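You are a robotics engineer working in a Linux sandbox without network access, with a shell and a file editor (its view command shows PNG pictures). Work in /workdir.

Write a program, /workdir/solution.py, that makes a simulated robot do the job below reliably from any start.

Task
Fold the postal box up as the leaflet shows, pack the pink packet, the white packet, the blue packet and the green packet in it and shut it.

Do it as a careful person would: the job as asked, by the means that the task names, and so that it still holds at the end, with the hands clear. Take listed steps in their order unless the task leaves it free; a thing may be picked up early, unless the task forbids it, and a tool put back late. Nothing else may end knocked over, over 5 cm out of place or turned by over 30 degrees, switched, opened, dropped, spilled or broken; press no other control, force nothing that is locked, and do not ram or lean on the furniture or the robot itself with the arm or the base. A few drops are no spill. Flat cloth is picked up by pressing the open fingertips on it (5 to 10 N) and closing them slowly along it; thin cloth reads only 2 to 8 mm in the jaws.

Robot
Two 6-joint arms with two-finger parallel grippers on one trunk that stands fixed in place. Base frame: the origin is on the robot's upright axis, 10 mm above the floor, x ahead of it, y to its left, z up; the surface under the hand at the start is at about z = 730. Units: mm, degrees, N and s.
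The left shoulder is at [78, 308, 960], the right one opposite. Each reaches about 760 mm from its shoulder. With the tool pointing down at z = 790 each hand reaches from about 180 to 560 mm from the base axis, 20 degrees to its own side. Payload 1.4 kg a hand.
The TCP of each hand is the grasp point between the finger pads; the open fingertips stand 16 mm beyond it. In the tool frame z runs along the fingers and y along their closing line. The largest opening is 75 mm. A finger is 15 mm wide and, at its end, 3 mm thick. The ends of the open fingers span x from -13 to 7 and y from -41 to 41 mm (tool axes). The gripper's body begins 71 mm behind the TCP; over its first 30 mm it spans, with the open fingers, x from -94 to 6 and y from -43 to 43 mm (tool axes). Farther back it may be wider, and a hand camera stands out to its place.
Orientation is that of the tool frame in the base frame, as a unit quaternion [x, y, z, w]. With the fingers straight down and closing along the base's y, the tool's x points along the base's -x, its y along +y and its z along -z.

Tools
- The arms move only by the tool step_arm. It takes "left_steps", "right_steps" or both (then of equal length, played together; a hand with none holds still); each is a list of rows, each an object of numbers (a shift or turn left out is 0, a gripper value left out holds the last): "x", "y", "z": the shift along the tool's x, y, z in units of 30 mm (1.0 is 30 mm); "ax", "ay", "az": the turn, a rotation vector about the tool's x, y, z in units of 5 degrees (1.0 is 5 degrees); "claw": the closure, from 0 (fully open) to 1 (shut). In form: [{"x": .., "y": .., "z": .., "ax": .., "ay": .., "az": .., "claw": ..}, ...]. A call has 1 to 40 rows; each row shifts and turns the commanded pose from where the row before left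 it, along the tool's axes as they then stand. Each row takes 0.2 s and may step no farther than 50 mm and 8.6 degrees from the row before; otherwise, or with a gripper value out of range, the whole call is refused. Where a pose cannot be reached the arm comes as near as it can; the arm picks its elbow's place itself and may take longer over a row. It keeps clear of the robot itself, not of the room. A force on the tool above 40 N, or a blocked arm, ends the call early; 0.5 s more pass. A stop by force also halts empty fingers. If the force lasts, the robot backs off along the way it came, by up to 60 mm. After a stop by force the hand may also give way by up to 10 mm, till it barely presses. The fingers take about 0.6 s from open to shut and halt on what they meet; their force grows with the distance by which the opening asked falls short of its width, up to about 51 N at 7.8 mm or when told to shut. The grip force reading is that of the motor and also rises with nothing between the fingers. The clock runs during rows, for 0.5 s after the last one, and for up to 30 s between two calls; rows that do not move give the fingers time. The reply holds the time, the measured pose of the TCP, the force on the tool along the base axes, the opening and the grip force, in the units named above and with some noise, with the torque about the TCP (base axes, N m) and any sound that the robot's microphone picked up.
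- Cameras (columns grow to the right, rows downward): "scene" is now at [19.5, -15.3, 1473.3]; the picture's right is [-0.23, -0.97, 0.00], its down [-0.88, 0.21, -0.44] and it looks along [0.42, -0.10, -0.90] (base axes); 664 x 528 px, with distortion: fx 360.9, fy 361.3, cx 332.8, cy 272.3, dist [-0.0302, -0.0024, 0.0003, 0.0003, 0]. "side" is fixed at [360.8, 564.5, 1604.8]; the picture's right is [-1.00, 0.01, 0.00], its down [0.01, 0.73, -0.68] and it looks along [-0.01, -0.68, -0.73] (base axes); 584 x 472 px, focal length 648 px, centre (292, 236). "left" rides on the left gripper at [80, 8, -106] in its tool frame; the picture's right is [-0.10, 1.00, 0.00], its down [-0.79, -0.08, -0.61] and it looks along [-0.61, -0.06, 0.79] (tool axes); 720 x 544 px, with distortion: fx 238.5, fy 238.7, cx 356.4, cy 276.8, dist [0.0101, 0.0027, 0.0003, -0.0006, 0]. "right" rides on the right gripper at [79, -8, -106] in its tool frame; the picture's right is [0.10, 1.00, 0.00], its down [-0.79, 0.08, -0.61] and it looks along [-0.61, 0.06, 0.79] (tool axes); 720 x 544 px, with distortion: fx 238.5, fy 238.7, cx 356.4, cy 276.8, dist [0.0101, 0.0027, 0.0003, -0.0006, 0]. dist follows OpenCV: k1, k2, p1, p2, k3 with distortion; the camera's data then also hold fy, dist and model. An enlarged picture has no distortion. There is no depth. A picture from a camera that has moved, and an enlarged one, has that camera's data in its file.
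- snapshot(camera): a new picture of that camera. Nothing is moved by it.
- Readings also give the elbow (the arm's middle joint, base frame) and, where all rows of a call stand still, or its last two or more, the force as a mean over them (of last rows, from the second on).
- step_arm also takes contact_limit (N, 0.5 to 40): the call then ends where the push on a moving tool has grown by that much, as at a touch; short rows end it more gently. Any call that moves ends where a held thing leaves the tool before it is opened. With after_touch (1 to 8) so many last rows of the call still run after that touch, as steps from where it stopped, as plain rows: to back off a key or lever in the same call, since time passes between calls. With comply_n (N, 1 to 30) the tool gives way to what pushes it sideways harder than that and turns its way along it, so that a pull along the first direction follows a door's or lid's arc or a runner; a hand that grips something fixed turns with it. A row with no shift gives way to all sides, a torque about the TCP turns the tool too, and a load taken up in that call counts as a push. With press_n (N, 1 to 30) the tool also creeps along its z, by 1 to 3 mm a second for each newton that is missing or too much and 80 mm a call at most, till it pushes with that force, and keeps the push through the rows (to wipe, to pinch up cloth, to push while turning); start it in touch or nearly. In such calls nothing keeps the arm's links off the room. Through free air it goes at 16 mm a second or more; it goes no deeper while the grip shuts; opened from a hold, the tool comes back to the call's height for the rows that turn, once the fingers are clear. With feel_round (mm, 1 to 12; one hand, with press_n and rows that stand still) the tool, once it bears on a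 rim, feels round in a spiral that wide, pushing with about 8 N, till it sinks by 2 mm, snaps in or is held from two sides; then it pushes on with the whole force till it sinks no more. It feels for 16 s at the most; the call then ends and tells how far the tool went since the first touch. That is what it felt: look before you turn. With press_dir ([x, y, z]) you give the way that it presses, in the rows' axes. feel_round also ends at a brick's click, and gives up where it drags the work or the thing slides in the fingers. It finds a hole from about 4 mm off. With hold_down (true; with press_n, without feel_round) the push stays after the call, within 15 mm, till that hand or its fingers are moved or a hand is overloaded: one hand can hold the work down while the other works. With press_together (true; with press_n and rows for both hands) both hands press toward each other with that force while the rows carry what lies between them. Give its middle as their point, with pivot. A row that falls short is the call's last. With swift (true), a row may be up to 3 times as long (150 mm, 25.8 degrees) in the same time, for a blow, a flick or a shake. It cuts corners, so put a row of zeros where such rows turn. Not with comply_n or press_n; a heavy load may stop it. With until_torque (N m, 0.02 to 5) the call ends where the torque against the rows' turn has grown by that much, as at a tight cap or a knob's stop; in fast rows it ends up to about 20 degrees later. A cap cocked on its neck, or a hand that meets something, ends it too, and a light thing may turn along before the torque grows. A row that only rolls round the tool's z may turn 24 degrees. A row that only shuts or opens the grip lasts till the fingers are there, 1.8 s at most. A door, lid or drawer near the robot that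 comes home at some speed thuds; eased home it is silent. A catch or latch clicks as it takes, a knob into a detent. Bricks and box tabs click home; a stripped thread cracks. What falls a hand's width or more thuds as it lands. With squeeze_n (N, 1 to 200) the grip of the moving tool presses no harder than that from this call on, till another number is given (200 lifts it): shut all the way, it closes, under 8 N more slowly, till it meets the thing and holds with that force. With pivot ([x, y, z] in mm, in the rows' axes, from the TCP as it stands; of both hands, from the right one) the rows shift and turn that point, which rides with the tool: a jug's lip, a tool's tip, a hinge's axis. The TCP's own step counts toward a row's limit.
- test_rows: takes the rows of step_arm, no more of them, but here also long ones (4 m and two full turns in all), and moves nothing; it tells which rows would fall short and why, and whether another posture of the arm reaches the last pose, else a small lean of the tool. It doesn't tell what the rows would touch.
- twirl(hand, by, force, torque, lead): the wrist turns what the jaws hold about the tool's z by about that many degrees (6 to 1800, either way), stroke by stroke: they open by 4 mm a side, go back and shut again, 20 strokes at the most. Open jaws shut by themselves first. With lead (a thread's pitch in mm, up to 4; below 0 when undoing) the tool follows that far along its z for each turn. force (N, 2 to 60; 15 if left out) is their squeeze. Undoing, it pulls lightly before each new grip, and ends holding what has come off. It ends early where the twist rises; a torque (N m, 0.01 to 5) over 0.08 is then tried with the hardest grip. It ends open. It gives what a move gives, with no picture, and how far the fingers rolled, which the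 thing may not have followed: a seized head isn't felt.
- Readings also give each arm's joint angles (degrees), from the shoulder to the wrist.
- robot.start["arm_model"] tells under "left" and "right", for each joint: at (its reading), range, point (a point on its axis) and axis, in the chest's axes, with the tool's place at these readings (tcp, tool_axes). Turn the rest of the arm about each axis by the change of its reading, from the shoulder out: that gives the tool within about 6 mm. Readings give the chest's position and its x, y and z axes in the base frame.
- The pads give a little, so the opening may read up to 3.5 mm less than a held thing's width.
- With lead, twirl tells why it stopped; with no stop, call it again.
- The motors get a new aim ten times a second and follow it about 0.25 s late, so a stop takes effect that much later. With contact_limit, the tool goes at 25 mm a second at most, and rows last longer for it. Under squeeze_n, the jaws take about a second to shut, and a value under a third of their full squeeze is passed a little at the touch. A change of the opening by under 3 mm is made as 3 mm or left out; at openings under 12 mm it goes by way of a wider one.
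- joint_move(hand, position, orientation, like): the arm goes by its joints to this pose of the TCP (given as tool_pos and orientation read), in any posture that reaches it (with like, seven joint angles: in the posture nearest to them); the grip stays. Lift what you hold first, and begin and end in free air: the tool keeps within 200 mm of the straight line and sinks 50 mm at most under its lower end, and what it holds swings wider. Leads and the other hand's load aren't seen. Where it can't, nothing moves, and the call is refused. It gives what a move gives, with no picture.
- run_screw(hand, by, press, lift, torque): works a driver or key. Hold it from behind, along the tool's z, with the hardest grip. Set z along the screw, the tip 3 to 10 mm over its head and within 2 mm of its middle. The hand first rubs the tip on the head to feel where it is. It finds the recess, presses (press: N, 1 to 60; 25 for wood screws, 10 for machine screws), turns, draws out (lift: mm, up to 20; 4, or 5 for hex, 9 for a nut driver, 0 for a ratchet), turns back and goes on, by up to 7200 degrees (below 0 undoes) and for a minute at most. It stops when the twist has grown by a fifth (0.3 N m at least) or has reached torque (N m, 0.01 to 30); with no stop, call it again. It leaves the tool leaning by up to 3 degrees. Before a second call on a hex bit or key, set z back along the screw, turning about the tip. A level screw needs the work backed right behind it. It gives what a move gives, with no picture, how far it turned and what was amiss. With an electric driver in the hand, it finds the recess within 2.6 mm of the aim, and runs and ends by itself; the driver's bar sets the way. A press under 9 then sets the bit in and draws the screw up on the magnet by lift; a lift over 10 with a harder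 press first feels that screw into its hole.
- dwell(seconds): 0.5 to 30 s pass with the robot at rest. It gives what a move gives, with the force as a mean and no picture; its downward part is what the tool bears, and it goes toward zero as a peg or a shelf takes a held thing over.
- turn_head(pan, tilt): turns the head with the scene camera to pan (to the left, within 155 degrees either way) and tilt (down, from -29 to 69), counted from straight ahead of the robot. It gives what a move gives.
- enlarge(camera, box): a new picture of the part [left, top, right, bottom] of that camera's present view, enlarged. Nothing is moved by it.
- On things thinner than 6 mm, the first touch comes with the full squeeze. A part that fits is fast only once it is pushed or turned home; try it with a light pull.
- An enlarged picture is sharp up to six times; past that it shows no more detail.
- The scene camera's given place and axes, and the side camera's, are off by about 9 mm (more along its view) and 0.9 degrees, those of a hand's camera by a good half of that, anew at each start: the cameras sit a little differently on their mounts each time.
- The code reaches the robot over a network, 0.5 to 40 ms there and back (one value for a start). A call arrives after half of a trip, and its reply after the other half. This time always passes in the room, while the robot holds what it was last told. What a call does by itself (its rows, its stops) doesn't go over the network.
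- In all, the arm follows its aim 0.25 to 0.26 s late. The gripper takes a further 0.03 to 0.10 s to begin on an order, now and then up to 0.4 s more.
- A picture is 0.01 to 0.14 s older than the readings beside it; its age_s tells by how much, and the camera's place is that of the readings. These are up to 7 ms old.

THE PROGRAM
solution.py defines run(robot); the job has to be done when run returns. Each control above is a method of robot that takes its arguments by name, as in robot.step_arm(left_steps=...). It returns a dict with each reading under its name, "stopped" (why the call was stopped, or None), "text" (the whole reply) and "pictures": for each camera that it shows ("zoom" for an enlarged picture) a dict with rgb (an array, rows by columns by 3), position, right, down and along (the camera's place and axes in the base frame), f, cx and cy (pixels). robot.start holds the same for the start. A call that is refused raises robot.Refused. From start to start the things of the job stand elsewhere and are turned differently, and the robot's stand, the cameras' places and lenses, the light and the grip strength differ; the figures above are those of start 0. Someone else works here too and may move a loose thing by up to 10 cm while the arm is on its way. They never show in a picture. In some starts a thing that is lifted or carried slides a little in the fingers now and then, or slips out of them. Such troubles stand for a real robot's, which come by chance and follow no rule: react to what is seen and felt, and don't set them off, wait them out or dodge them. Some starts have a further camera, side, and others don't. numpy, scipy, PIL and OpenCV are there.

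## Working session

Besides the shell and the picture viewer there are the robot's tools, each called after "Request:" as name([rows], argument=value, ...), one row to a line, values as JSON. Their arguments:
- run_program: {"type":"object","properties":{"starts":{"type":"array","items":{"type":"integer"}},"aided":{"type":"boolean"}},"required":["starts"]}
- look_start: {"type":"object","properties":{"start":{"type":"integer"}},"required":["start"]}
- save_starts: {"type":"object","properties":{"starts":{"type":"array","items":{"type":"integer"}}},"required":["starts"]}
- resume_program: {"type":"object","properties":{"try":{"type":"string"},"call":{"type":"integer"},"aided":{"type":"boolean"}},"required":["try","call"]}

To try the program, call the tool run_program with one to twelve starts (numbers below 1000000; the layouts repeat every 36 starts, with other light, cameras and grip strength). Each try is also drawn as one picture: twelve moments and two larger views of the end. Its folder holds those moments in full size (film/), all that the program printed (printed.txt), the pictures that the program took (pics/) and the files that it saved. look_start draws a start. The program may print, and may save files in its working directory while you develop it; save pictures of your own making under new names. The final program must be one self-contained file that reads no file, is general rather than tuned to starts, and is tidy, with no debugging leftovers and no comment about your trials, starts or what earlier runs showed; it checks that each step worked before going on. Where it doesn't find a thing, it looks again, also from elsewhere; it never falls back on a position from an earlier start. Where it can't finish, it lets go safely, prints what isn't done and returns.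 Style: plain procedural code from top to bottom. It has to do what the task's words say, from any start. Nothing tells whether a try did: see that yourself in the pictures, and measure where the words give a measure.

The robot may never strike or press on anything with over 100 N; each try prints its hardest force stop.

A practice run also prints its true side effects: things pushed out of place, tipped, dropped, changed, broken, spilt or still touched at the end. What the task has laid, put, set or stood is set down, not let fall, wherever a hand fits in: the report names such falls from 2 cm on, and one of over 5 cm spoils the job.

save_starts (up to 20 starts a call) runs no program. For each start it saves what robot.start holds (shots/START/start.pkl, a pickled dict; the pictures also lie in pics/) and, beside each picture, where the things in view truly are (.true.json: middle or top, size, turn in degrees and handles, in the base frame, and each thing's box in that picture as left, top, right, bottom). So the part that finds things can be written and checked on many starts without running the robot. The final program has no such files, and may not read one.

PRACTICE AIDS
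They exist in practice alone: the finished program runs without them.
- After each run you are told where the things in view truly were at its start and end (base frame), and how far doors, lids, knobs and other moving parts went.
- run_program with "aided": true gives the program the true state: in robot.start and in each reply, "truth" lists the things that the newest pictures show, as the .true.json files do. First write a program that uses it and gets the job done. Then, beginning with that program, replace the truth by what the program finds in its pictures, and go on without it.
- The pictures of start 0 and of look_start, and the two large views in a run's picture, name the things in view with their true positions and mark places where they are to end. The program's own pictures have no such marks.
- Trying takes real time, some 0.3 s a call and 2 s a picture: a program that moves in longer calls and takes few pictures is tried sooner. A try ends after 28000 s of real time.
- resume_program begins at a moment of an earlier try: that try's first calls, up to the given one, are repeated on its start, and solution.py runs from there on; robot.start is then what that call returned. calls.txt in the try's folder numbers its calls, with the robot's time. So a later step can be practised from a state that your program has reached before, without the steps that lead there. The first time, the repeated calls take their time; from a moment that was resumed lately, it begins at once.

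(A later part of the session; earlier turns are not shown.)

Request:
run_program(starts=[159,176,177,223,227,232,233,234,235,236,238,244], aided=true)

```text
start 159: the program ran to its end; ended at 2158 s after 1097 calls; force stops 0; side effects: none; picture: runs/110_start159/film.png
truly, at the start (base frame, mm): postal box middle [442.0, -260.0, 742.0], turned -168.0 degrees; packet middle [287.0, 184.0, 754.0], turned 170.0 degrees; postal box inside top [443.0, -262.0, 744.0], turned -168.0 degrees; packet middle [412.0, 109.0, 751.0], turned 137.0 degrees; packet middle [617.0, 105.0, 752.0], turned -92.0 degrees; packet middle [512.0, 67.0, 755.0], turned 83.0 degrees; postal box right front ear middle [289.0, -174.0, 742.0], turned to -0.0 degrees (shut 90.0, open 0.0); postal box right side middle [315.0, -288.0, 742.0], turned to 0.0 degrees (shut 90.0, open 0.0); postal box front wall middle [417.0, -147.0, 742.0], turned to -0.0 degrees (shut 90.0, open 0.0); link lead middle [330.0, 422.0, 744.0]; postal box wall top middle [411.0, -120.0, 742.0], turned to -0.0 degrees (shut 90.0, open 0.0); postal box inner wall middle [406.0, -94.0, 742.0], turned to 0.0 degrees (shut 90.0, open 0.0); link plug middle [430.0, 460.0, 748.0], turned -83.0 degrees; link lead middle [343.0, 308.0, 744.0]; postal box right back ear middle [340.0, -401.0, 742.0], turned to 0.0 degrees (shut 90.0, open 0.0); link plug middle [436.0, 408.0, 748.0], turned -83.0 degrees
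truly, at the end (base frame, mm): postal box middle [451.0, -37.0, 742.0], turned 161.0 degrees; packet middle [415.0, 0.0, 757.0], turned 163.0 degrees; postal box inside top [451.0, -39.0, 744.0], turned 161.0 degrees; packet middle [502.0, -25.0, 754.0], turned 161.0 degrees; packet middle [477.0, -91.0, 755.0], turned -17.0 degrees; packet middle [399.0, -63.0, 758.0], turned 159.0 degrees; link lead middle [330.0, 422.0, 744.0]; link plug middle [430.0, 460.0, 748.0], turned -83.0 degrees; link plug middle [436.0, 408.0, 748.0], turned -83.0 degrees; link lead middle [343.0, 308.0, 744.0]; link plug middle [444.0, 346.0, 748.0], turned -83.0 degrees; link plug middle [450.0, 294.0, 748.0], turned -83.0 degrees
truly, parts that move: postal box right front ear turns from 90 (shut) to 0 (open) degrees: -0 at the start, -9.8 to 144.2 on the way, 89.6 at the end; postal box right side turns from 90 (shut) to 0 (open) degrees: 0 at the start, -0.1 to 139.2 on the way, 90.3 at the end; postal box front wall turns from 90 (shut) to 0 (open) degrees: -0 at the start, -0.1 to 90.5 on the way, 89.5 at the end; postal box wall top turns from 90 (shut) to 0 (open) degrees: -0 at the start, -0 to 91 on the way, 79 at the end; postal box inner wall turns from 90 (shut) to 0 (open) degrees: 0 at the start, -0.1 to 110.5 on the way, 100 at the end; postal box right back ear turns from 90 (shut) to 0 (open) degrees: 0 at the start, -9.8 to 160.7 on the way, 89.4 at the end; postal box back wall turns from 90 (shut) to 0 (open) degrees: -0 at the start, -0.6 to 90.5 on the way, 87.5 at the end; postal box left front ear turns from 90 (shut) to 0 (open) degrees: -0 at the start, -7.4 to 147.5 on the way, 89.6 at the end

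start 176: the program ran to its end; ended at 2169 s after 1088 calls; force stops 1, the hardest at 40 N; side effects: none; picture: runs/110_start176/film.png
truly, at the start (base frame, mm): postal box middle [484.0, -273.0, 749.0], turned -177.0 degrees; packet middle [406.0, 177.0, 761.0], turned 61.0 degrees; postal box inside top [484.0, -275.0, 751.0], turned -177.0 degrees; packet middle [414.0, -19.0, 757.0], turned 80.0 degrees; packet middle [475.0, 67.0, 758.0], turned -33.0 degrees; packet middle [599.0, 100.0, 762.0], turned 126.0 degrees; postal box right front ear middle [348.0, -163.0, 749.0], turned to -0.0 degrees (shut 90.0, open 0.0); postal box right side middle [354.0, -280.0, 749.0], turned to 0.0 degrees (shut 90.0, open 0.0); postal box front wall middle [478.0, -158.0, 749.0], turned to -0.0 degrees (shut 90.0, open 0.0); postal box wall top middle [477.0, -130.0, 749.0], turned to -0.0 degrees (shut 90.0, open 0.0); postal box inner wall middle [475.0, -104.0, 749.0], turned to 0.0 degrees (shut 90.0, open 0.0); link lead middle [498.0, 370.0, 751.0]; postal box right back ear middle [360.0, -395.0, 749.0], turned to 0.0 degrees (shut 90.0, open 0.0); link lead middle [476.0, 257.0, 751.0]; postal box back wall middle [490.0, -389.0, 749.0], turned to -0.0 degrees (shut 90.0, open 0.0); postal box left front ear middle [609.0, -150.0, 749.0], turned to -0.0 degrees (shut 90.0, open 0.0)
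truly, at the end (base frame, mm): postal box middle [473.0, 55.0, 749.0], turned 142.0 degrees; packet middle [451.0, 93.0, 764.0], turned -42.0 degrees; postal box inside top [472.0, 53.0, 751.0], turned 142.0 degrees; packet middle [411.0, -126.0, 757.0], turned -34.0 degrees; packet middle [519.0, 202.0, 760.0], turned -26.0 degrees; packet middle [611.0, 153.0, 762.0], turned 153.0 degrees; postal box lid flap middle [295.0, -170.0, 871.0], turned to 45.6 degrees (shut 90.0, open 0.0); link lead middle [498.0, 370.0, 751.0]; postal box left lid wing middle [427.0, -168.0, 821.0], turned to 89.2 degrees (shut 90.0, open 0.0)
truly, parts that move: postal box right front ear turns from 90 (shut) to 0 (open) degrees: -0 at the start, -7.2 to 148.8 on the way, 89.6 at the end; postal box right side turns from 90 (shut) to 0 (open) degrees: 0 at the start, 0 to 138 on the way, 89.9 at the end; postal box front wall turns from 90 (shut) to 0 (open) degrees: -0 at the start, -0.5 to 92.4 on the way, 89.5 at the end; postal box wall top turns from 90 (shut) to 0 (open) degrees: -0 at the start, -0.2 to 97.3 on the way, 79.7 at the end; postal box inner wall turns from 90 (shut) to 0 (open) degrees: 0 at the start, 0 to 104.3 on the way, 99.3 at the end; postal box right back ear turns from 90 (shut) to 0 (open) degrees: 0 at the start, -7.2 to 157.8 on the way, 84.5 at the end; postal box back wall turns from 90 (shut) to 0 (open) degrees: -0 at the start, -0.2 to 90.5 on the way, 2.8 at the end; postal box left front ear turns from 90 (shut) to 0 (open) degrees: -0 at the start, -7.4 to 147.2 on the way, 89.6 at the end

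start 177: the program ran to its end; ended at 2112 s after 1040 calls; force stops 1, the hardest at 58 N; side effects: none; picture: runs/110_start177/film.png
truly, at the start (base frame, mm): postal box middle [272.0, -282.0, 746.0], turned 96.0 degrees; packet middle [599.0, 2.0, 758.0], turned -99.0 degrees; postal box inside top [271.0, -283.0, 748.0], turned 96.0 degrees; packet middle [476.0, -39.0, 754.0], turned 167.0 degrees; packet middle [591.0, -113.0, 755.0], turned 19.0 degrees; packet middle [559.0, -225.0, 759.0], turned -49.0 degrees; postal box front wall middle [388.0, -271.0, 746.0], turned to -0.0 degrees (shut 90.0, open 0.0); postal box wall top middle [415.0, -269.0, 746.0], turned to -0.0 degrees (shut 90.0, open 0.0); postal box inner wall middle [442.0, -266.0, 746.0], turned to 0.0 degrees (shut 90.0, open 0.0); postal box left side middle [285.0, -413.0, 746.0], turned to 0.0 degrees (shut 90.0, open 0.0); postal box right side middle [260.0, -152.0, 746.0], turned to 0.0 degrees (shut 90.0, open 0.0); postal box left front ear middle [402.0, -401.0, 746.0], turned to -0.0 degrees (shut 90.0, open 0.0); postal box right front ear middle [377.0, -141.0, 746.0], turned to -0.0 degrees (shut 90.0, open 0.0); postal box back wall middle [157.0, -294.0, 746.0], turned to -0.0 degrees (shut 90.0, open 0.0); postal box left back ear middle [170.0, -424.0, 746.0], turned to 0.0 degrees (shut 90.0, open 0.0); postal box right back ear middle [145.0, -164.0, 746.0], turned to 0.0 degrees (shut 90.0, open 0.0)
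truly, at the end (base frame, mm): postal box middle [454.0, -33.0, 746.0], turned 163.0 degrees; packet middle [604.0, 1.0, 758.0], turned -98.0 degrees; postal box inside top [454.0, -35.0, 748.0], turned 163.0 degrees; packet middle [602.0, 111.0, 754.0], turned 160.0 degrees; packet middle [591.0, -113.0, 755.0], turned 19.0 degrees; packet middle [632.0, -239.0, 759.0], turned 5.0 degrees; postal box lid flap middle [370.0, -308.0, 870.0], turned to 57.8 degrees (shut 90.0, open 0.0); postal box leaflet middle [488.0, -539.0, 877.0], turned -156.0 degrees; postal box right lid wing middle [296.0, -198.0, 828.0], turned to 86.5 degrees (shut 90.0, open 0.0); postal box lid middle [392.0, -234.0, 810.0], turned to -1.5 degrees (shut 90.0, open 0.0); postal box left lid wing middle [491.0, -258.0, 828.0], turned to 92.2 degrees (shut 90.0, open 0.0)
truly, parts that move: postal box front wall turns from 90 (shut) to 0 (open) degrees: -0 at the start, -0.3 to 91 on the way, 89.5 at the end; postal box wall top turns from 90 (shut) to 0 (open) degrees: -0 at the start, -1.3 to 105.2 on the way, 80.7 at the end; postal box inner wall turns from 90 (shut) to 0 (open) degrees: 0 at the start, 0 to 109.9 on the way, 98.3 at the end; postal box left side turns from 90 (shut) to 0 (open) degrees: 0 at the start, 0 to 140.4 on the way, 89.1 at the end; postal box right side turns from 90 (shut) to 0 (open) degrees: 0 at the start, 0 to 141.2 on the way, 89.5 at the end; postal box left front ear turns from 90 (shut) to 0 (open) degrees: -0 at the start, -12.3 to 146 on the way, 89.6 at the end; postal box right front ear turns from 90 (shut) to 0 (open) degrees: -0 at the start, -13.9 to 146.5 on the way, 89.6 at the end; postal box back wall turns from 90 (shut) to 0 (open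) degrees: -0 at the start, -2.6 to 90.5 on the way, 29.3 at the end

start 223: the program ran to its end; ended at 2655 s after 1247 calls; force stops 1, the hardest at 40 N; side effects: none; picture: runs/110_start223/film.png
truly, at the start (base frame, mm): postal box middle [323.0, -207.0, 749.0], turned 140.0 degrees; packet middle [535.0, 127.0, 760.0], turned -148.0 degrees; postal box inside top [322.0, -209.0, 750.0], turned 140.0 degrees; packet middle [624.0, -134.0, 757.0], turned -82.0 degrees; packet middle [468.0, 40.0, 758.0], turned 106.0 degrees; packet middle [547.0, -32.0, 761.0], turned 170.0 degrees; postal box front wall middle [398.0, -119.0, 749.0], turned to -0.0 degrees (shut 90.0, open 0.0); postal box left side middle [423.0, -292.0, 749.0], turned to 0.0 degrees (shut 90.0, open 0.0); postal box back wall middle [249.0, -296.0, 749.0], turned to -0.0 degrees (shut 90.0, open 0.0); postal box right front ear middle [300.0, -33.0, 749.0], turned to -0.0 degrees (shut 90.0, open 0.0); postal box wall top middle [416.0, -98.0, 749.0], turned to -0.0 degrees (shut 90.0, open 0.0); postal box right side middle [224.0, -123.0, 749.0], turned to 0.0 degrees (shut 90.0, open 0.0); postal box inner wall middle [433.0, -78.0, 749.0], turned to 0.0 degrees (shut 90.0, open 0.0); postal box left front ear middle [499.0, -202.0, 749.0], turned to -0.0 degrees (shut 90.0, open 0.0); postal box left back ear middle [348.0, -380.0, 749.0], turned to 0.0 degrees (shut 90.0, open 0.0); postal box right back ear middle [149.0, -211.0, 749.0], turned to 0.0 degrees (shut 90.0, open 0.0)
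truly, at the end (base frame, mm): postal box middle [417.0, -14.0, 749.0], turned 167.0 degrees; packet middle [382.0, 20.0, 763.0], turned 167.0 degrees; postal box inside top [417.0, -15.0, 750.0], turned 167.0 degrees; packet middle [463.0, 0.0, 760.0], turned -18.0 degrees; packet middle [454.0, -72.0, 761.0], turned -12.0 degrees; packet middle [379.0, -55.0, 764.0], turned 168.0 degrees; postal box leaflet middle [556.0, -479.0, 880.0], turned -134.0 degrees
truly, parts that move: postal box front wall turns from 90 (shut) to 0 (open) degrees: -0 at the start, -0.3 to 96.6 on the way, 89.5 at the end; postal box left side turns from 90 (shut) to 0 (open) degrees: 0 at the start, 0 to 136.8 on the way, 89.2 at the end; postal box back wall turns from 90 (shut) to 0 (open) degrees: -0 at the start, -1.4 to 90.5 on the way, 87.4 at the end; postal box right front ear turns from 90 (shut) to 0 (open) degrees: -0 at the start, -4.8 to 149.1 on the way, 89.6 at the end; postal box wall top turns from 90 (shut) to 0 (open) degrees: -0 at the start, -1.4 to 97.4 on the way, 79.7 at the end; postal box right side turns from 90 (shut) to 0 (open) degrees: 0 at the start, 0 to 136.8 on the way, 89.8 at the end; postal box inner wall turns from 90 (shut) to 0 (open) degrees: 0 at the start, 0 to 109.9 on the way, 99.3 at the end; postal box left front ear turns from 90 (shut) to 0 (open) degrees: -0 at the start, -4.7 to 149.2 on the way, 89.6 at the end

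start 227: the program ran to its end; ended at 2228 s after 1079 calls; force stops 1, the hardest at 40 N; side effects: none; picture: runs/110_start227/film.png
truly, at the start (base frame, mm): postal box middle [329.0, -155.0, 739.0], turned 115.0 degrees; packet middle [539.0, 179.0, 750.0], turned 133.0 degrees; postal box inside top [327.0, -155.0, 740.0], turned 115.0 degrees; packet middle [406.0, 126.0, 747.0], turned -132.0 degrees; packet middle [569.0, 66.0, 748.0], turned -167.0 degrees; packet middle [672.0, -32.0, 751.0], turned 108.0 degrees; postal box right front ear middle [379.0, 14.0, 739.0], turned to -0.0 degrees (shut 90.0, open 0.0); postal box back wall middle [224.0, -204.0, 739.0], turned to -0.0 degrees (shut 90.0, open 0.0); postal box right side middle [273.0, -36.0, 739.0], turned to 0.0 degrees (shut 90.0, open 0.0); postal box left side middle [384.0, -273.0, 739.0], turned to 0.0 degrees (shut 90.0, open 0.0); postal box right back ear middle [169.0, -86.0, 739.0], turned to 0.0 degrees (shut 90.0, open 0.0); postal box left back ear middle [280.0, -322.0, 739.0], turned to 0.0 degrees (shut 90.0, open 0.0); postal box front wall middle [433.0, -105.0, 739.0], turned to -0.0 degrees (shut 90.0, open 0.0); postal box lid middle [124.0, -251.0, 739.0], turned to 0.0 degrees (shut 90.0, open 0.0); postal box wall top middle [458.0, -94.0, 739.0], turned to -0.0 degrees (shut 90.0, open 0.0); postal box left front ear middle [491.0, -223.0, 739.0], turned to -0.0 degrees (shut 90.0, open 0.0)
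truly, at the end (base frame, mm): postal box middle [472.0, 79.0, 739.0], turned 162.0 degrees; packet middle [439.0, 114.0, 753.0], turned 161.0 degrees; postal box inside top [471.0, 77.0, 740.0], turned 162.0 degrees; packet middle [518.0, 90.0, 750.0], turned 162.0 degrees; packet middle [497.0, 23.0, 751.0], turned 163.0 degrees; packet middle [414.0, 44.0, 754.0], turned 169.0 degrees; postal box leaflet middle [562.0, -405.0, 870.0], turned -139.0 degrees
truly, parts that move: postal box right front ear turns from 90 (shut) to 0 (open) degrees: -0 at the start, -6.7 to 146.5 on the way, 89.6 at the end; postal box back wall turns from 90 (shut) to 0 (open) degrees: -0 at the start, -0.9 to 90.5 on the way, 87.4 at the end; postal box right side turns from 90 (shut) to 0 (open) degrees: 0 at the start, 0 to 137.8 on the way, 89.4 at the end; postal box left side turns from 90 (shut) to 0 (open) degrees: 0 at the start, 0 to 137.3 on the way, 89.4 at the end; postal box right back ear turns from 90 (shut) to 0 (open) degrees: 0 at the start, -6.7 to 157.4 on the way, 89.6 at the end; postal box left back ear turns from 90 (shut) to 0 (open) degrees: 0 at the start, -5.7 to 158.9 on the way, 89.6 at the end; postal box front wall turns from 90 (shut) to 0 (open) degrees: -0 at the start, -0.1 to 93.6 on the way, 89.4 at the end; postal box lid turns from 90 (shut) to 0 (open) degrees: 0 at the start, -1.5 to 93.5 on the way, 93.5 at the end

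start 232: the program ran to its end; ended at 2335 s after 1128 calls; force stops 1, the hardest at 40 N; side effects: none; picture: runs/110_start232/film.png
truly, at the start (base frame, mm): postal box middle [444.0, -130.0, 745.0], turned 110.0 degrees; packet middle [674.0, 49.0, 756.0], turned -99.0 degrees; postal box inside top [443.0, -130.0, 746.0], turned 110.0 degrees; packet middle [516.0, 140.0, 753.0], turned 153.0 degrees; packet middle [631.0, 129.0, 754.0], turned 35.0 degrees; packet middle [607.0, 228.0, 757.0], turned 1.0 degrees; postal box right lid wing middle [187.0, -96.0, 745.0], turned to 0.0 degrees (shut 90.0, open 0.0); postal box right back ear middle [291.0, -47.0, 745.0], turned to 0.0 degrees (shut 90.0, open 0.0); postal box back wall middle [335.0, -170.0, 745.0], turned to -0.0 degrees (shut 90.0, open 0.0); postal box lid middle [232.0, -208.0, 745.0], turned to 0.0 degrees (shut 90.0, open 0.0); postal box right side middle [399.0, -7.0, 745.0], turned to 0.0 degrees (shut 90.0, open 0.0); postal box lid flap middle [132.0, -245.0, 745.0], turned to 0.0 degrees (shut 90.0, open 0.0); postal box left lid wing middle [271.0, -322.0, 745.0], turned to 0.0 degrees (shut 90.0, open 0.0); postal box left back ear middle [381.0, -292.0, 745.0], turned to 0.0 degrees (shut 90.0, open 0.0); postal box left side middle [489.0, -252.0, 745.0], turned to 0.0 degrees (shut 90.0, open 0.0); postal box right front ear middle [509.0, 33.0, 745.0], turned to -0.0 degrees (shut 90.0, open 0.0)
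truly, at the end (base frame, mm): postal box middle [439.0, 33.0, 745.0], turned 167.0 degrees; packet middle [398.0, 67.0, 759.0], turned -12.0 degrees; postal box inside top [438.0, 31.0, 746.0], turned 167.0 degrees; packet middle [486.0, 46.0, 756.0], turned 167.0 degrees; packet middle [469.0, -19.0, 757.0], turned -12.0 degrees; packet middle [387.0, 0.0, 760.0], turned -14.0 degrees
truly, parts that move: postal box right lid wing turns from 90 (shut) to 0 (open) degrees: 0 at the start, 0 to 172 on the way, 91 at the end; postal box right back ear turns from 90 (shut) to 0 (open) degrees: 0 at the start, -11.1 to 156.7 on the way, 89.4 at the end; postal box back wall turns from 90 (shut) to 0 (open) degrees: -0 at the start, -0.9 to 90.5 on the way, 87.5 at the end; postal box lid turns from 90 (shut) to 0 (open) degrees: 0 at the start, -1.6 to 94.4 on the way, 94.4 at the end; postal box right side turns from 90 (shut) to 0 (open) degrees: 0 at the start, 0 to 139.9 on the way, 90.3 at the end; postal box lid flap turns from 90 (shut) to 0 (open) degrees: 0 at the start, 0 to 99.7 on the way, 85.3 at the end; postal box left lid wing turns from 90 (shut) to 0 (open) degrees: 0 at the start, 0 to 172 on the way, 89.1 at the end; postal box left back ear turns from 90 (shut) to 0 (open) degrees: 0 at the start, -3.5 to 158.4 on the way, 89.8 at the end

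start 233: the program ran to its end; ended at 2473 s after 1229 calls; force stops 1, the hardest at 40 N; side effects: none; picture: runs/110_start233/film.png
truly, at the start (base frame, mm): postal box middle [397.0, -237.0, 736.0], turned 110.0 degrees; packet middle [580.0, 79.0, 748.0], turned 35.0 degrees; postal box inside top [396.0, -238.0, 738.0], turned 110.0 degrees; packet middle [470.0, 22.0, 744.0], turned -46.0 degrees; packet middle [695.0, -110.0, 745.0], turned -172.0 degrees; packet middle [707.0, 33.0, 749.0], turned -35.0 degrees; postal box right back ear middle [244.0, -154.0, 736.0], turned to 0.0 degrees (shut 90.0, open 0.0); postal box right side middle [352.0, -114.0, 736.0], turned to 0.0 degrees (shut 90.0, open 0.0); postal box back wall middle [288.0, -277.0, 736.0], turned to -0.0 degrees (shut 90.0, open 0.0); postal box right lid wing middle [140.0, -202.0, 736.0], turned to 0.0 degrees (shut 90.0, open 0.0); postal box lid middle [185.0, -315.0, 736.0], turned to 0.0 degrees (shut 90.0, open 0.0); postal box right front ear middle [463.0, -74.0, 736.0], turned to -0.0 degrees (shut 90.0, open 0.0); postal box front wall middle [506.0, -197.0, 736.0], turned to -0.0 degrees (shut 90.0, open 0.0); postal box left back ear middle [334.0, -399.0, 736.0], turned to 0.0 degrees (shut 90.0, open 0.0); postal box wall top middle [532.0, -188.0, 736.0], turned to -0.0 degrees (shut 90.0, open 0.0); postal box left side middle [442.0, -360.0, 736.0], turned to 0.0 degrees (shut 90.0, open 0.0)
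truly, at the end (base frame, mm): postal box middle [451.0, -46.0, 736.0], turned 156.0 degrees; packet middle [419.0, -4.0, 751.0], turned -24.0 degrees; postal box inside top [451.0, -47.0, 738.0], turned 156.0 degrees; packet middle [498.0, -45.0, 747.0], turned 156.0 degrees; packet middle [393.0, -76.0, 748.0], turned 147.0 degrees; packet middle [474.0, -101.0, 752.0], turned -23.0 degrees; postal box leaflet middle [617.0, -439.0, 868.0], turned -137.0 degrees
truly, parts that move: postal box right back ear turns from 90 (shut) to 0 (open) degrees: 0 at the start, -5.9 to 161.6 on the way, 89.4 at the end; postal box right side turns from 90 (shut) to 0 (open) degrees: 0 at the start, 0 to 137.4 on the way, 90.5 at the end; postal box back wall turns from 90 (shut) to 0 (open) degrees: -0 at the start, -0.9 to 90.6 on the way, 87.4 at the end; postal box right lid wing turns from 90 (shut) to 0 (open) degrees: 0 at the start, 0 to 172 on the way, 92.3 at the end; postal box lid turns from 90 (shut) to 0 (open) degrees: 0 at the start, -1.6 to 92.6 on the way, 92.6 at the end; postal box right front ear turns from 90 (shut) to 0 (open) degrees: -0 at the start, -5.9 to 142.9 on the way, 89.6 at the end; postal box front wall turns from 90 (shut) to 0 (open) degrees: -0 at the start, -0.2 to 90.8 on the way, 89.5 at the end; postal box left back ear turns from 90 (shut) to 0 (open) degrees: 0 at the start, -5.9 to 170.8 on the way, 89.6 at the end

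start 234: the program ran to its end; ended at 2255 s after 1133 calls; force stops 0; side effects: none; picture: runs/110_start234/film.png
truly, at the start (base frame, mm): postal box middle [422.0, -133.0, 749.0], turned 136.0 degrees; packet middle [666.0, 305.0, 761.0], turned -129.0 degrees; postal box inside top [420.0, -134.0, 751.0], turned 136.0 degrees; packet middle [536.0, 151.0, 758.0], turned 118.0 degrees; packet middle [604.0, 209.0, 759.0], turned 44.0 degrees; packet middle [671.0, 77.0, 762.0], turned 52.0 degrees; postal box right back ear middle [248.0, -124.0, 749.0], turned to 0.0 degrees (shut 90.0, open 0.0); postal box right side middle [328.0, -42.0, 749.0], turned to 0.0 degrees (shut 90.0, open 0.0); postal box back wall middle [341.0, -216.0, 749.0], turned to -0.0 degrees (shut 90.0, open 0.0); postal box right lid wing middle [175.0, -212.0, 749.0], turned to 0.0 degrees (shut 90.0, open 0.0); postal box right front ear middle [411.0, 42.0, 749.0], turned to -0.0 degrees (shut 90.0, open 0.0); postal box lid middle [263.0, -295.0, 749.0], turned to 0.0 degrees (shut 90.0, open 0.0); postal box front wall middle [503.0, -50.0, 749.0], turned to -0.0 degrees (shut 90.0, open 0.0); postal box wall top middle [522.0, -31.0, 749.0], turned to -0.0 degrees (shut 90.0, open 0.0); postal box left back ear middle [434.0, -307.0, 749.0], turned to 0.0 degrees (shut 90.0, open 0.0); postal box inner wall middle [541.0, -12.0, 749.0], turned to 0.0 degrees (shut 90.0, open 0.0)
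truly, at the end (base frame, mm): postal box middle [461.0, 36.0, 749.0], turned 158.0 degrees; packet middle [429.0, 74.0, 764.0], turned 162.0 degrees; postal box inside top [460.0, 34.0, 751.0], turned 158.0 degrees; packet middle [507.0, 45.0, 761.0], turned 159.0 degrees; packet middle [479.0, -20.0, 762.0], turned -21.0 degrees; packet middle [401.0, 11.0, 765.0], turned -22.0 degrees; plywood divider middle [100.0, -713.0, 806.0], turned -129.0 degrees; plywood divider middle [76.0, -742.0, 806.0], turned -129.0 degrees; plywood divider middle [52.0, -772.0, 806.0], turned -129.0 degrees
truly, parts that move: postal box right back ear turns from 90 (shut) to 0 (open) degrees: 0 at the start, -8.4 to 154.3 on the way, 89.6 at the end; postal box right side turns from 90 (shut) to 0 (open) degrees: 0 at the start, 0 to 138.6 on the way, 89.3 at the end; postal box back wall turns from 90 (shut) to 0 (open) degrees: -0 at the start, -1.4 to 90.5 on the way, 87.4 at the end; postal box right lid wing turns from 90 (shut) to 0 (open) degrees: 0 at the start, 0 to 172 on the way, 90.5 at the end; postal box right front ear turns from 90 (shut) to 0 (open) degrees: -0 at the start, -8.4 to 146.6 on the way, 89.6 at the end; postal box lid turns from 90 (shut) to 0 (open) degrees: 0 at the start, -1.5 to 93.3 on the way, 93.3 at the end; postal box front wall turns from 90 (shut) to 0 (open) degrees: -0 at the start, -0.2 to 90.8 on the way, 89.5 at the end; postal box wall top turns from 90 (shut) to 0 (open) degrees: -0 at the start, -0.1 to 92.4 on the way, 79.7 at the end

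start 235: the program ran to its end; ended at 2755 s after 1307 calls; force stops 0; side effects: none; picture: runs/110_start235/film.png
truly, at the start (base frame, mm): postal box middle [373.0, -213.0, 745.0], turned 130.0 degrees; packet middle [735.0, -134.0, 757.0], turned 23.0 degrees; postal box inside top [371.0, -214.0, 747.0], turned 130.0 degrees; packet middle [649.0, -251.0, 753.0], turned -62.0 degrees; packet middle [525.0, 7.0, 754.0], turned -152.0 degrees; packet middle [640.0, -54.0, 758.0], turned 49.0 degrees; postal box back wall middle [284.0, -288.0, 745.0], turned to -0.0 degrees (shut 90.0, open 0.0); postal box left side middle [457.0, -313.0, 745.0], turned to 0.0 degrees (shut 90.0, open 0.0); postal box left back ear middle [368.0, -387.0, 745.0], turned to 0.0 degrees (shut 90.0, open 0.0); postal box lid middle [199.0, -359.0, 745.0], turned to 0.0 degrees (shut 90.0, open 0.0); postal box front wall middle [461.0, -139.0, 745.0], turned to -0.0 degrees (shut 90.0, open 0.0); postal box left lid wing middle [274.0, -453.0, 745.0], turned to 0.0 degrees (shut 90.0, open 0.0); postal box right side middle [289.0, -113.0, 745.0], turned to 0.0 degrees (shut 90.0, open 0.0); postal box right back ear middle [201.0, -187.0, 745.0], turned to 0.0 degrees (shut 90.0, open 0.0); postal box left front ear middle [547.0, -238.0, 745.0], turned to -0.0 degrees (shut 90.0, open 0.0); postal box wall top middle [482.0, -121.0, 745.0], turned to -0.0 degrees (shut 90.0, open 0.0)
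truly, at the end (base frame, mm): postal box middle [463.0, -83.0, 745.0], turned 161.0 degrees; packet middle [414.0, -115.0, 760.0], turned -20.0 degrees; postal box inside top [463.0, -84.0, 747.0], turned 161.0 degrees; packet middle [516.0, -75.0, 756.0], turned -21.0 degrees; packet middle [430.0, -45.0, 757.0], turned 160.0 degrees; packet middle [490.0, -143.0, 761.0], turned -18.0 degrees; postal box leaflet middle [534.0, -545.0, 877.0], turned -149.0 degrees
truly, parts that move: postal box back wall turns from 90 (shut) to 0 (open) degrees: -0 at the start, -0.8 to 90.5 on the way, 87.4 at the end; postal box left side turns from 90 (shut) to 0 (open) degrees: 0 at the start, 0 to 133.4 on the way, 89.4 at the end; postal box left back ear turns from 90 (shut) to 0 (open) degrees: 0 at the start, 0 to 164.5 on the way, 89.7 at the end; postal box lid turns from 90 (shut) to 0 (open) degrees: 0 at the start, -1.7 to 93.7 on the way, 93.7 at the end; postal box front wall turns from 90 (shut) to 0 (open) degrees: -0 at the start, -2 to 96.2 on the way, 89.5 at the end; postal box left lid wing turns from 90 (shut) to 0 (open) degrees: 0 at the start, 0 to 172 on the way, 87.8 at the end; postal box right side turns from 90 (shut) to 0 (open) degrees: 0 at the start, 0 to 139.2 on the way, 90.2 at the end; postal box right back ear turns from 90 (shut) to 0 (open) degrees: 0 at the start, -9.6 to 157.7 on the way, 89.4 at the end

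start 236: the program ran to its end; ended at 2485 s after 1189 calls; force stops 0; side effects: none; picture: runs/110_start236/film.png
truly, at the start (base frame, mm): postal box middle [524.0, -50.0, 741.0], turned 127.0 degrees; packet middle [617.0, 361.0, 752.0], turned -163.0 degrees; postal box inside top [523.0, -51.0, 742.0], turned 127.0 degrees; packet middle [498.0, 195.0, 749.0], turned 49.0 degrees; packet middle [673.0, 246.0, 750.0], turned -139.0 degrees; packet middle [742.0, 85.0, 753.0], turned 173.0 degrees; postal box right lid wing middle [269.0, -94.0, 741.0], turned to 0.0 degrees (shut 90.0, open 0.0); postal box right back ear middle [353.0, -17.0, 741.0], turned to 0.0 degrees (shut 90.0, open 0.0); postal box lid middle [344.0, -188.0, 741.0], turned to 0.0 degrees (shut 90.0, open 0.0); postal box back wall middle [432.0, -121.0, 741.0], turned to -0.0 degrees (shut 90.0, open 0.0); postal box right side middle [445.0, 53.0, 741.0], turned to 0.0 degrees (shut 90.0, open 0.0); postal box lid flap middle [260.0, -252.0, 741.0], turned to 0.0 degrees (shut 90.0, open 0.0); postal box right front ear middle [538.0, 125.0, 741.0], turned to -0.0 degrees (shut 90.0, open 0.0); postal box left lid wing middle [415.0, -286.0, 741.0], turned to 0.0 degrees (shut 90.0, open 0.0); postal box left back ear middle [512.0, -224.0, 741.0], turned to 0.0 degrees (shut 90.0, open 0.0); postal box front wall middle [616.0, 20.0, 741.0], turned to -0.0 degrees (shut 90.0, open 0.0)
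truly, at the end (base frame, mm): postal box middle [433.0, -3.0, 741.0], turned 166.0 degrees; packet middle [406.0, 28.0, 755.0], turned 166.0 degrees; postal box inside top [433.0, -4.0, 742.0], turned 166.0 degrees; packet middle [463.0, -55.0, 752.0], turned -14.0 degrees; packet middle [377.0, -35.0, 753.0], turned 166.0 degrees; packet middle [765.0, 55.0, 753.0], turned 179.0 degrees; postal box lid flap middle [365.0, -281.0, 867.0], turned to 56.7 degrees (shut 90.0, open 0.0); plywood divider middle [131.0, -702.0, 798.0], turned -130.0 degrees; postal box right lid wing middle [286.0, -175.0, 824.0], turned to 91.5 degrees (shut 90.0, open 0.0); postal box lid middle [383.0, -206.0, 806.0], turned to -1.3 degrees (shut 90.0, open 0.0); plywood divider middle [107.0, -731.0, 798.0], turned -130.0 degrees; postal box left lid wing middle [483.0, -224.0, 824.0], turned to 92.8 degrees (shut 90.0, open 0.0); plywood divider middle [82.0, -760.0, 798.0], turned -130.0 degrees
truly, parts that move: postal box right lid wing turns from 90 (shut) to 0 (open) degrees: 0 at the start, 0 to 172 on the way, 91.5 at the end; postal box right back ear turns from 90 (shut) to 0 (open) degrees: 0 at the start, -7.9 to 156.4 on the way, 83.8 at the end; postal box lid turns from 90 (shut) to 0 (open) degrees: 0 at the start, -1.5 to 14.8 on the way, -1.3 at the end; postal box back wall turns from 90 (shut) to 0 (open) degrees: -0 at the start, -1.2 to 90.5 on the way, 30 at the end; postal box right side turns from 90 (shut) to 0 (open) degrees: 0 at the start, 0 to 138.3 on the way, 89.4 at the end; postal box lid flap turns from 90 (shut) to 0 (open) degrees: 0 at the start, 0 to 111.6 on the way, 56.7 at the end; postal box right front ear turns from 90 (shut) to 0 (open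) degrees: -0 at the start, -7.9 to 147 on the way, 89.6 at the end; postal box left lid wing turns from 90 (shut) to 0 (open) degrees: 0 at the start, 0 to 171.3 on the way, 92.8 at the end

start 238: the program ran to its end; ended at 2278 s after 1119 calls; force stops 0; side effects: none; picture: runs/110_start238/film.png
truly, at the start (base frame, mm): postal box middle [337.0, -284.0, 742.0], turned 129.0 degrees; packet middle [571.0, 21.0, 753.0], turned -54.0 degrees; postal box inside top [335.0, -286.0, 743.0], turned 129.0 degrees; packet middle [449.0, -28.0, 750.0], turned 18.0 degrees; packet middle [696.0, -99.0, 751.0], turned 148.0 degrees; packet middle [620.0, 140.0, 754.0], turned 165.0 degrees; postal box right front ear middle [345.0, -109.0, 742.0], turned to -0.0 degrees (shut 90.0, open 0.0); postal box front wall middle [427.0, -211.0, 742.0], turned to -0.0 degrees (shut 90.0, open 0.0); postal box right side middle [254.0, -183.0, 742.0], turned to 0.0 degrees (shut 90.0, open 0.0); postal box wall top middle [448.0, -194.0, 742.0], turned to -0.0 degrees (shut 90.0, open 0.0); postal box inner wall middle [469.0, -177.0, 742.0], turned to 0.0 degrees (shut 90.0, open 0.0); postal box right back ear middle [165.0, -256.0, 742.0], turned to 0.0 degrees (shut 90.0, open 0.0); postal box back wall middle [247.0, -358.0, 742.0], turned to -0.0 degrees (shut 90.0, open 0.0); postal box left front ear middle [510.0, -311.0, 742.0], turned to -0.0 degrees (shut 90.0, open 0.0); postal box left side middle [419.0, -386.0, 742.0], turned to 0.0 degrees (shut 90.0, open 0.0); postal box left back ear middle [330.0, -458.0, 742.0], turned to 0.0 degrees (shut 90.0, open 0.0)
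truly, at the end (base frame, mm): postal box middle [478.0, -5.0, 742.0], turned 153.0 degrees; packet middle [416.0, -25.0, 756.0], turned -25.0 degrees; postal box inside top [477.0, -6.0, 743.0], turned 153.0 degrees; packet middle [445.0, 36.0, 753.0], turned -26.0 degrees; packet middle [529.0, -8.0, 754.0], turned 152.0 degrees; packet middle [502.0, -69.0, 757.0], turned 152.0 degrees; postal box leaflet middle [443.0, -557.0, 873.0], turned -144.0 degrees
truly, parts that move: postal box right front ear turns from 90 (shut) to 0 (open) degrees: -0 at the start, -7.6 to 146.8 on the way, 89.6 at the end; postal box front wall turns from 90 (shut) to 0 (open) degrees: -0 at the start, -1.3 to 93.3 on the way, 89.5 at the end; postal box right side turns from 90 (shut) to 0 (open) degrees: 0 at the start, 0 to 138.2 on the way, 89.2 at the end; postal box wall top turns from 90 (shut) to 0 (open) degrees: -0 at the start, -0 to 107.8 on the way, 82 at the end; postal box inner wall turns from 90 (shut) to 0 (open) degrees: 0 at the start, -0.1 to 110.9 on the way, 97.1 at the end; postal box right back ear turns from 90 (shut) to 0 (open) degrees: 0 at the start, -7.6 to 155.2 on the way, 89.6 at the end; postal box back wall turns from 90 (shut) to 0 (open) degrees: -0 at the start, -0.5 to 90.6 on the way, 87.4 at the end; postal box left front ear turns from 90 (shut) to 0 (open) degrees: -0 at the start, -11.9 to 147.2 on the way, 89.6 at the end

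start 244: the program ran to its end; ended at 2279 s after 1130 calls; force stops 1, the hardest at 40 N; side effects: none; picture: runs/110_start244/film.png
truly, at the start (base frame, mm): postal box middle [404.0, -201.0, 751.0], turned 162.0 degrees; packet middle [610.0, 115.0, 762.0], turned 156.0 degrees; postal box inside top [404.0, -203.0, 752.0], turned 162.0 degrees; packet middle [406.0, 233.0, 759.0], turned 121.0 degrees; packet middle [576.0, 204.0, 760.0], turned -174.0 degrees; packet middle [519.0, 48.0, 763.0], turned -126.0 degrees; postal box right side middle [280.0, -161.0, 751.0], turned to 0.0 degrees (shut 90.0, open 0.0); postal box front wall middle [440.0, -91.0, 751.0], turned to -0.0 degrees (shut 90.0, open 0.0); postal box back wall middle [369.0, -311.0, 751.0], turned to -0.0 degrees (shut 90.0, open 0.0); postal box right back ear middle [245.0, -271.0, 751.0], turned to 0.0 degrees (shut 90.0, open 0.0); postal box right front ear middle [316.0, -49.0, 751.0], turned to -0.0 degrees (shut 90.0, open 0.0); postal box wall top middle [448.0, -65.0, 751.0], turned to -0.0 degrees (shut 90.0, open 0.0); postal box inner wall middle [456.0, -39.0, 751.0], turned to 0.0 degrees (shut 90.0, open 0.0); postal box left side middle [529.0, -241.0, 751.0], turned to 0.0 degrees (shut 90.0, open 0.0); postal box left back ear middle [493.0, -351.0, 751.0], turned to 0.0 degrees (shut 90.0, open 0.0); postal box left front ear middle [564.0, -129.0, 751.0], turned to -0.0 degrees (shut 90.0, open 0.0)
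truly, at the end (base frame, mm): postal box middle [431.0, 26.0, 751.0], turned 168.0 degrees; packet middle [393.0, 60.0, 765.0], turned 167.0 degrees; postal box inside top [431.0, 24.0, 752.0], turned 168.0 degrees; packet middle [376.0, -9.0, 762.0], turned 168.0 degrees; packet middle [477.0, 40.0, 763.0], turned 169.0 degrees; packet middle [467.0, -27.0, 766.0], turned -13.0 degrees; link lead middle [511.0, 481.0, 752.0]; link lead middle [482.0, 369.0, 752.0]
truly, parts that move: postal box right side turns from 90 (shut) to 0 (open) degrees: 0 at the start, 0 to 138.2 on the way, 89.8 at the end; postal box front wall turns from 90 (shut) to 0 (open) degrees: -0 at the start, -0.1 to 93.8 on the way, 89.5 at the end; postal box back wall turns from 90 (shut) to 0 (open) degrees: -0 at the start, -0.4 to 90.5 on the way, 88.5 at the end; postal box right back ear turns from 90 (shut) to 0 (open) degrees: 0 at the start, -7.7 to 156.7 on the way, 89.5 at the end; postal box right front ear turns from 90 (shut) to 0 (open) degrees: -0 at the start, -7.7 to 146.9 on the way, 89.6 at the end; postal box wall top turns from 90 (shut) to 0 (open) degrees: -0 at the start, -0 to 99.9 on the way, 80.6 at the end; postal box inner wall turns from 90 (shut) to 0 (open) degrees: 0 at the start, 0 to 110 on the way, 98.5 at the end; postal box left side turns from 90 (shut) to 0 (open) degrees: 0 at the start, 0 to 137.3 on the way, 89.2 at the end
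```

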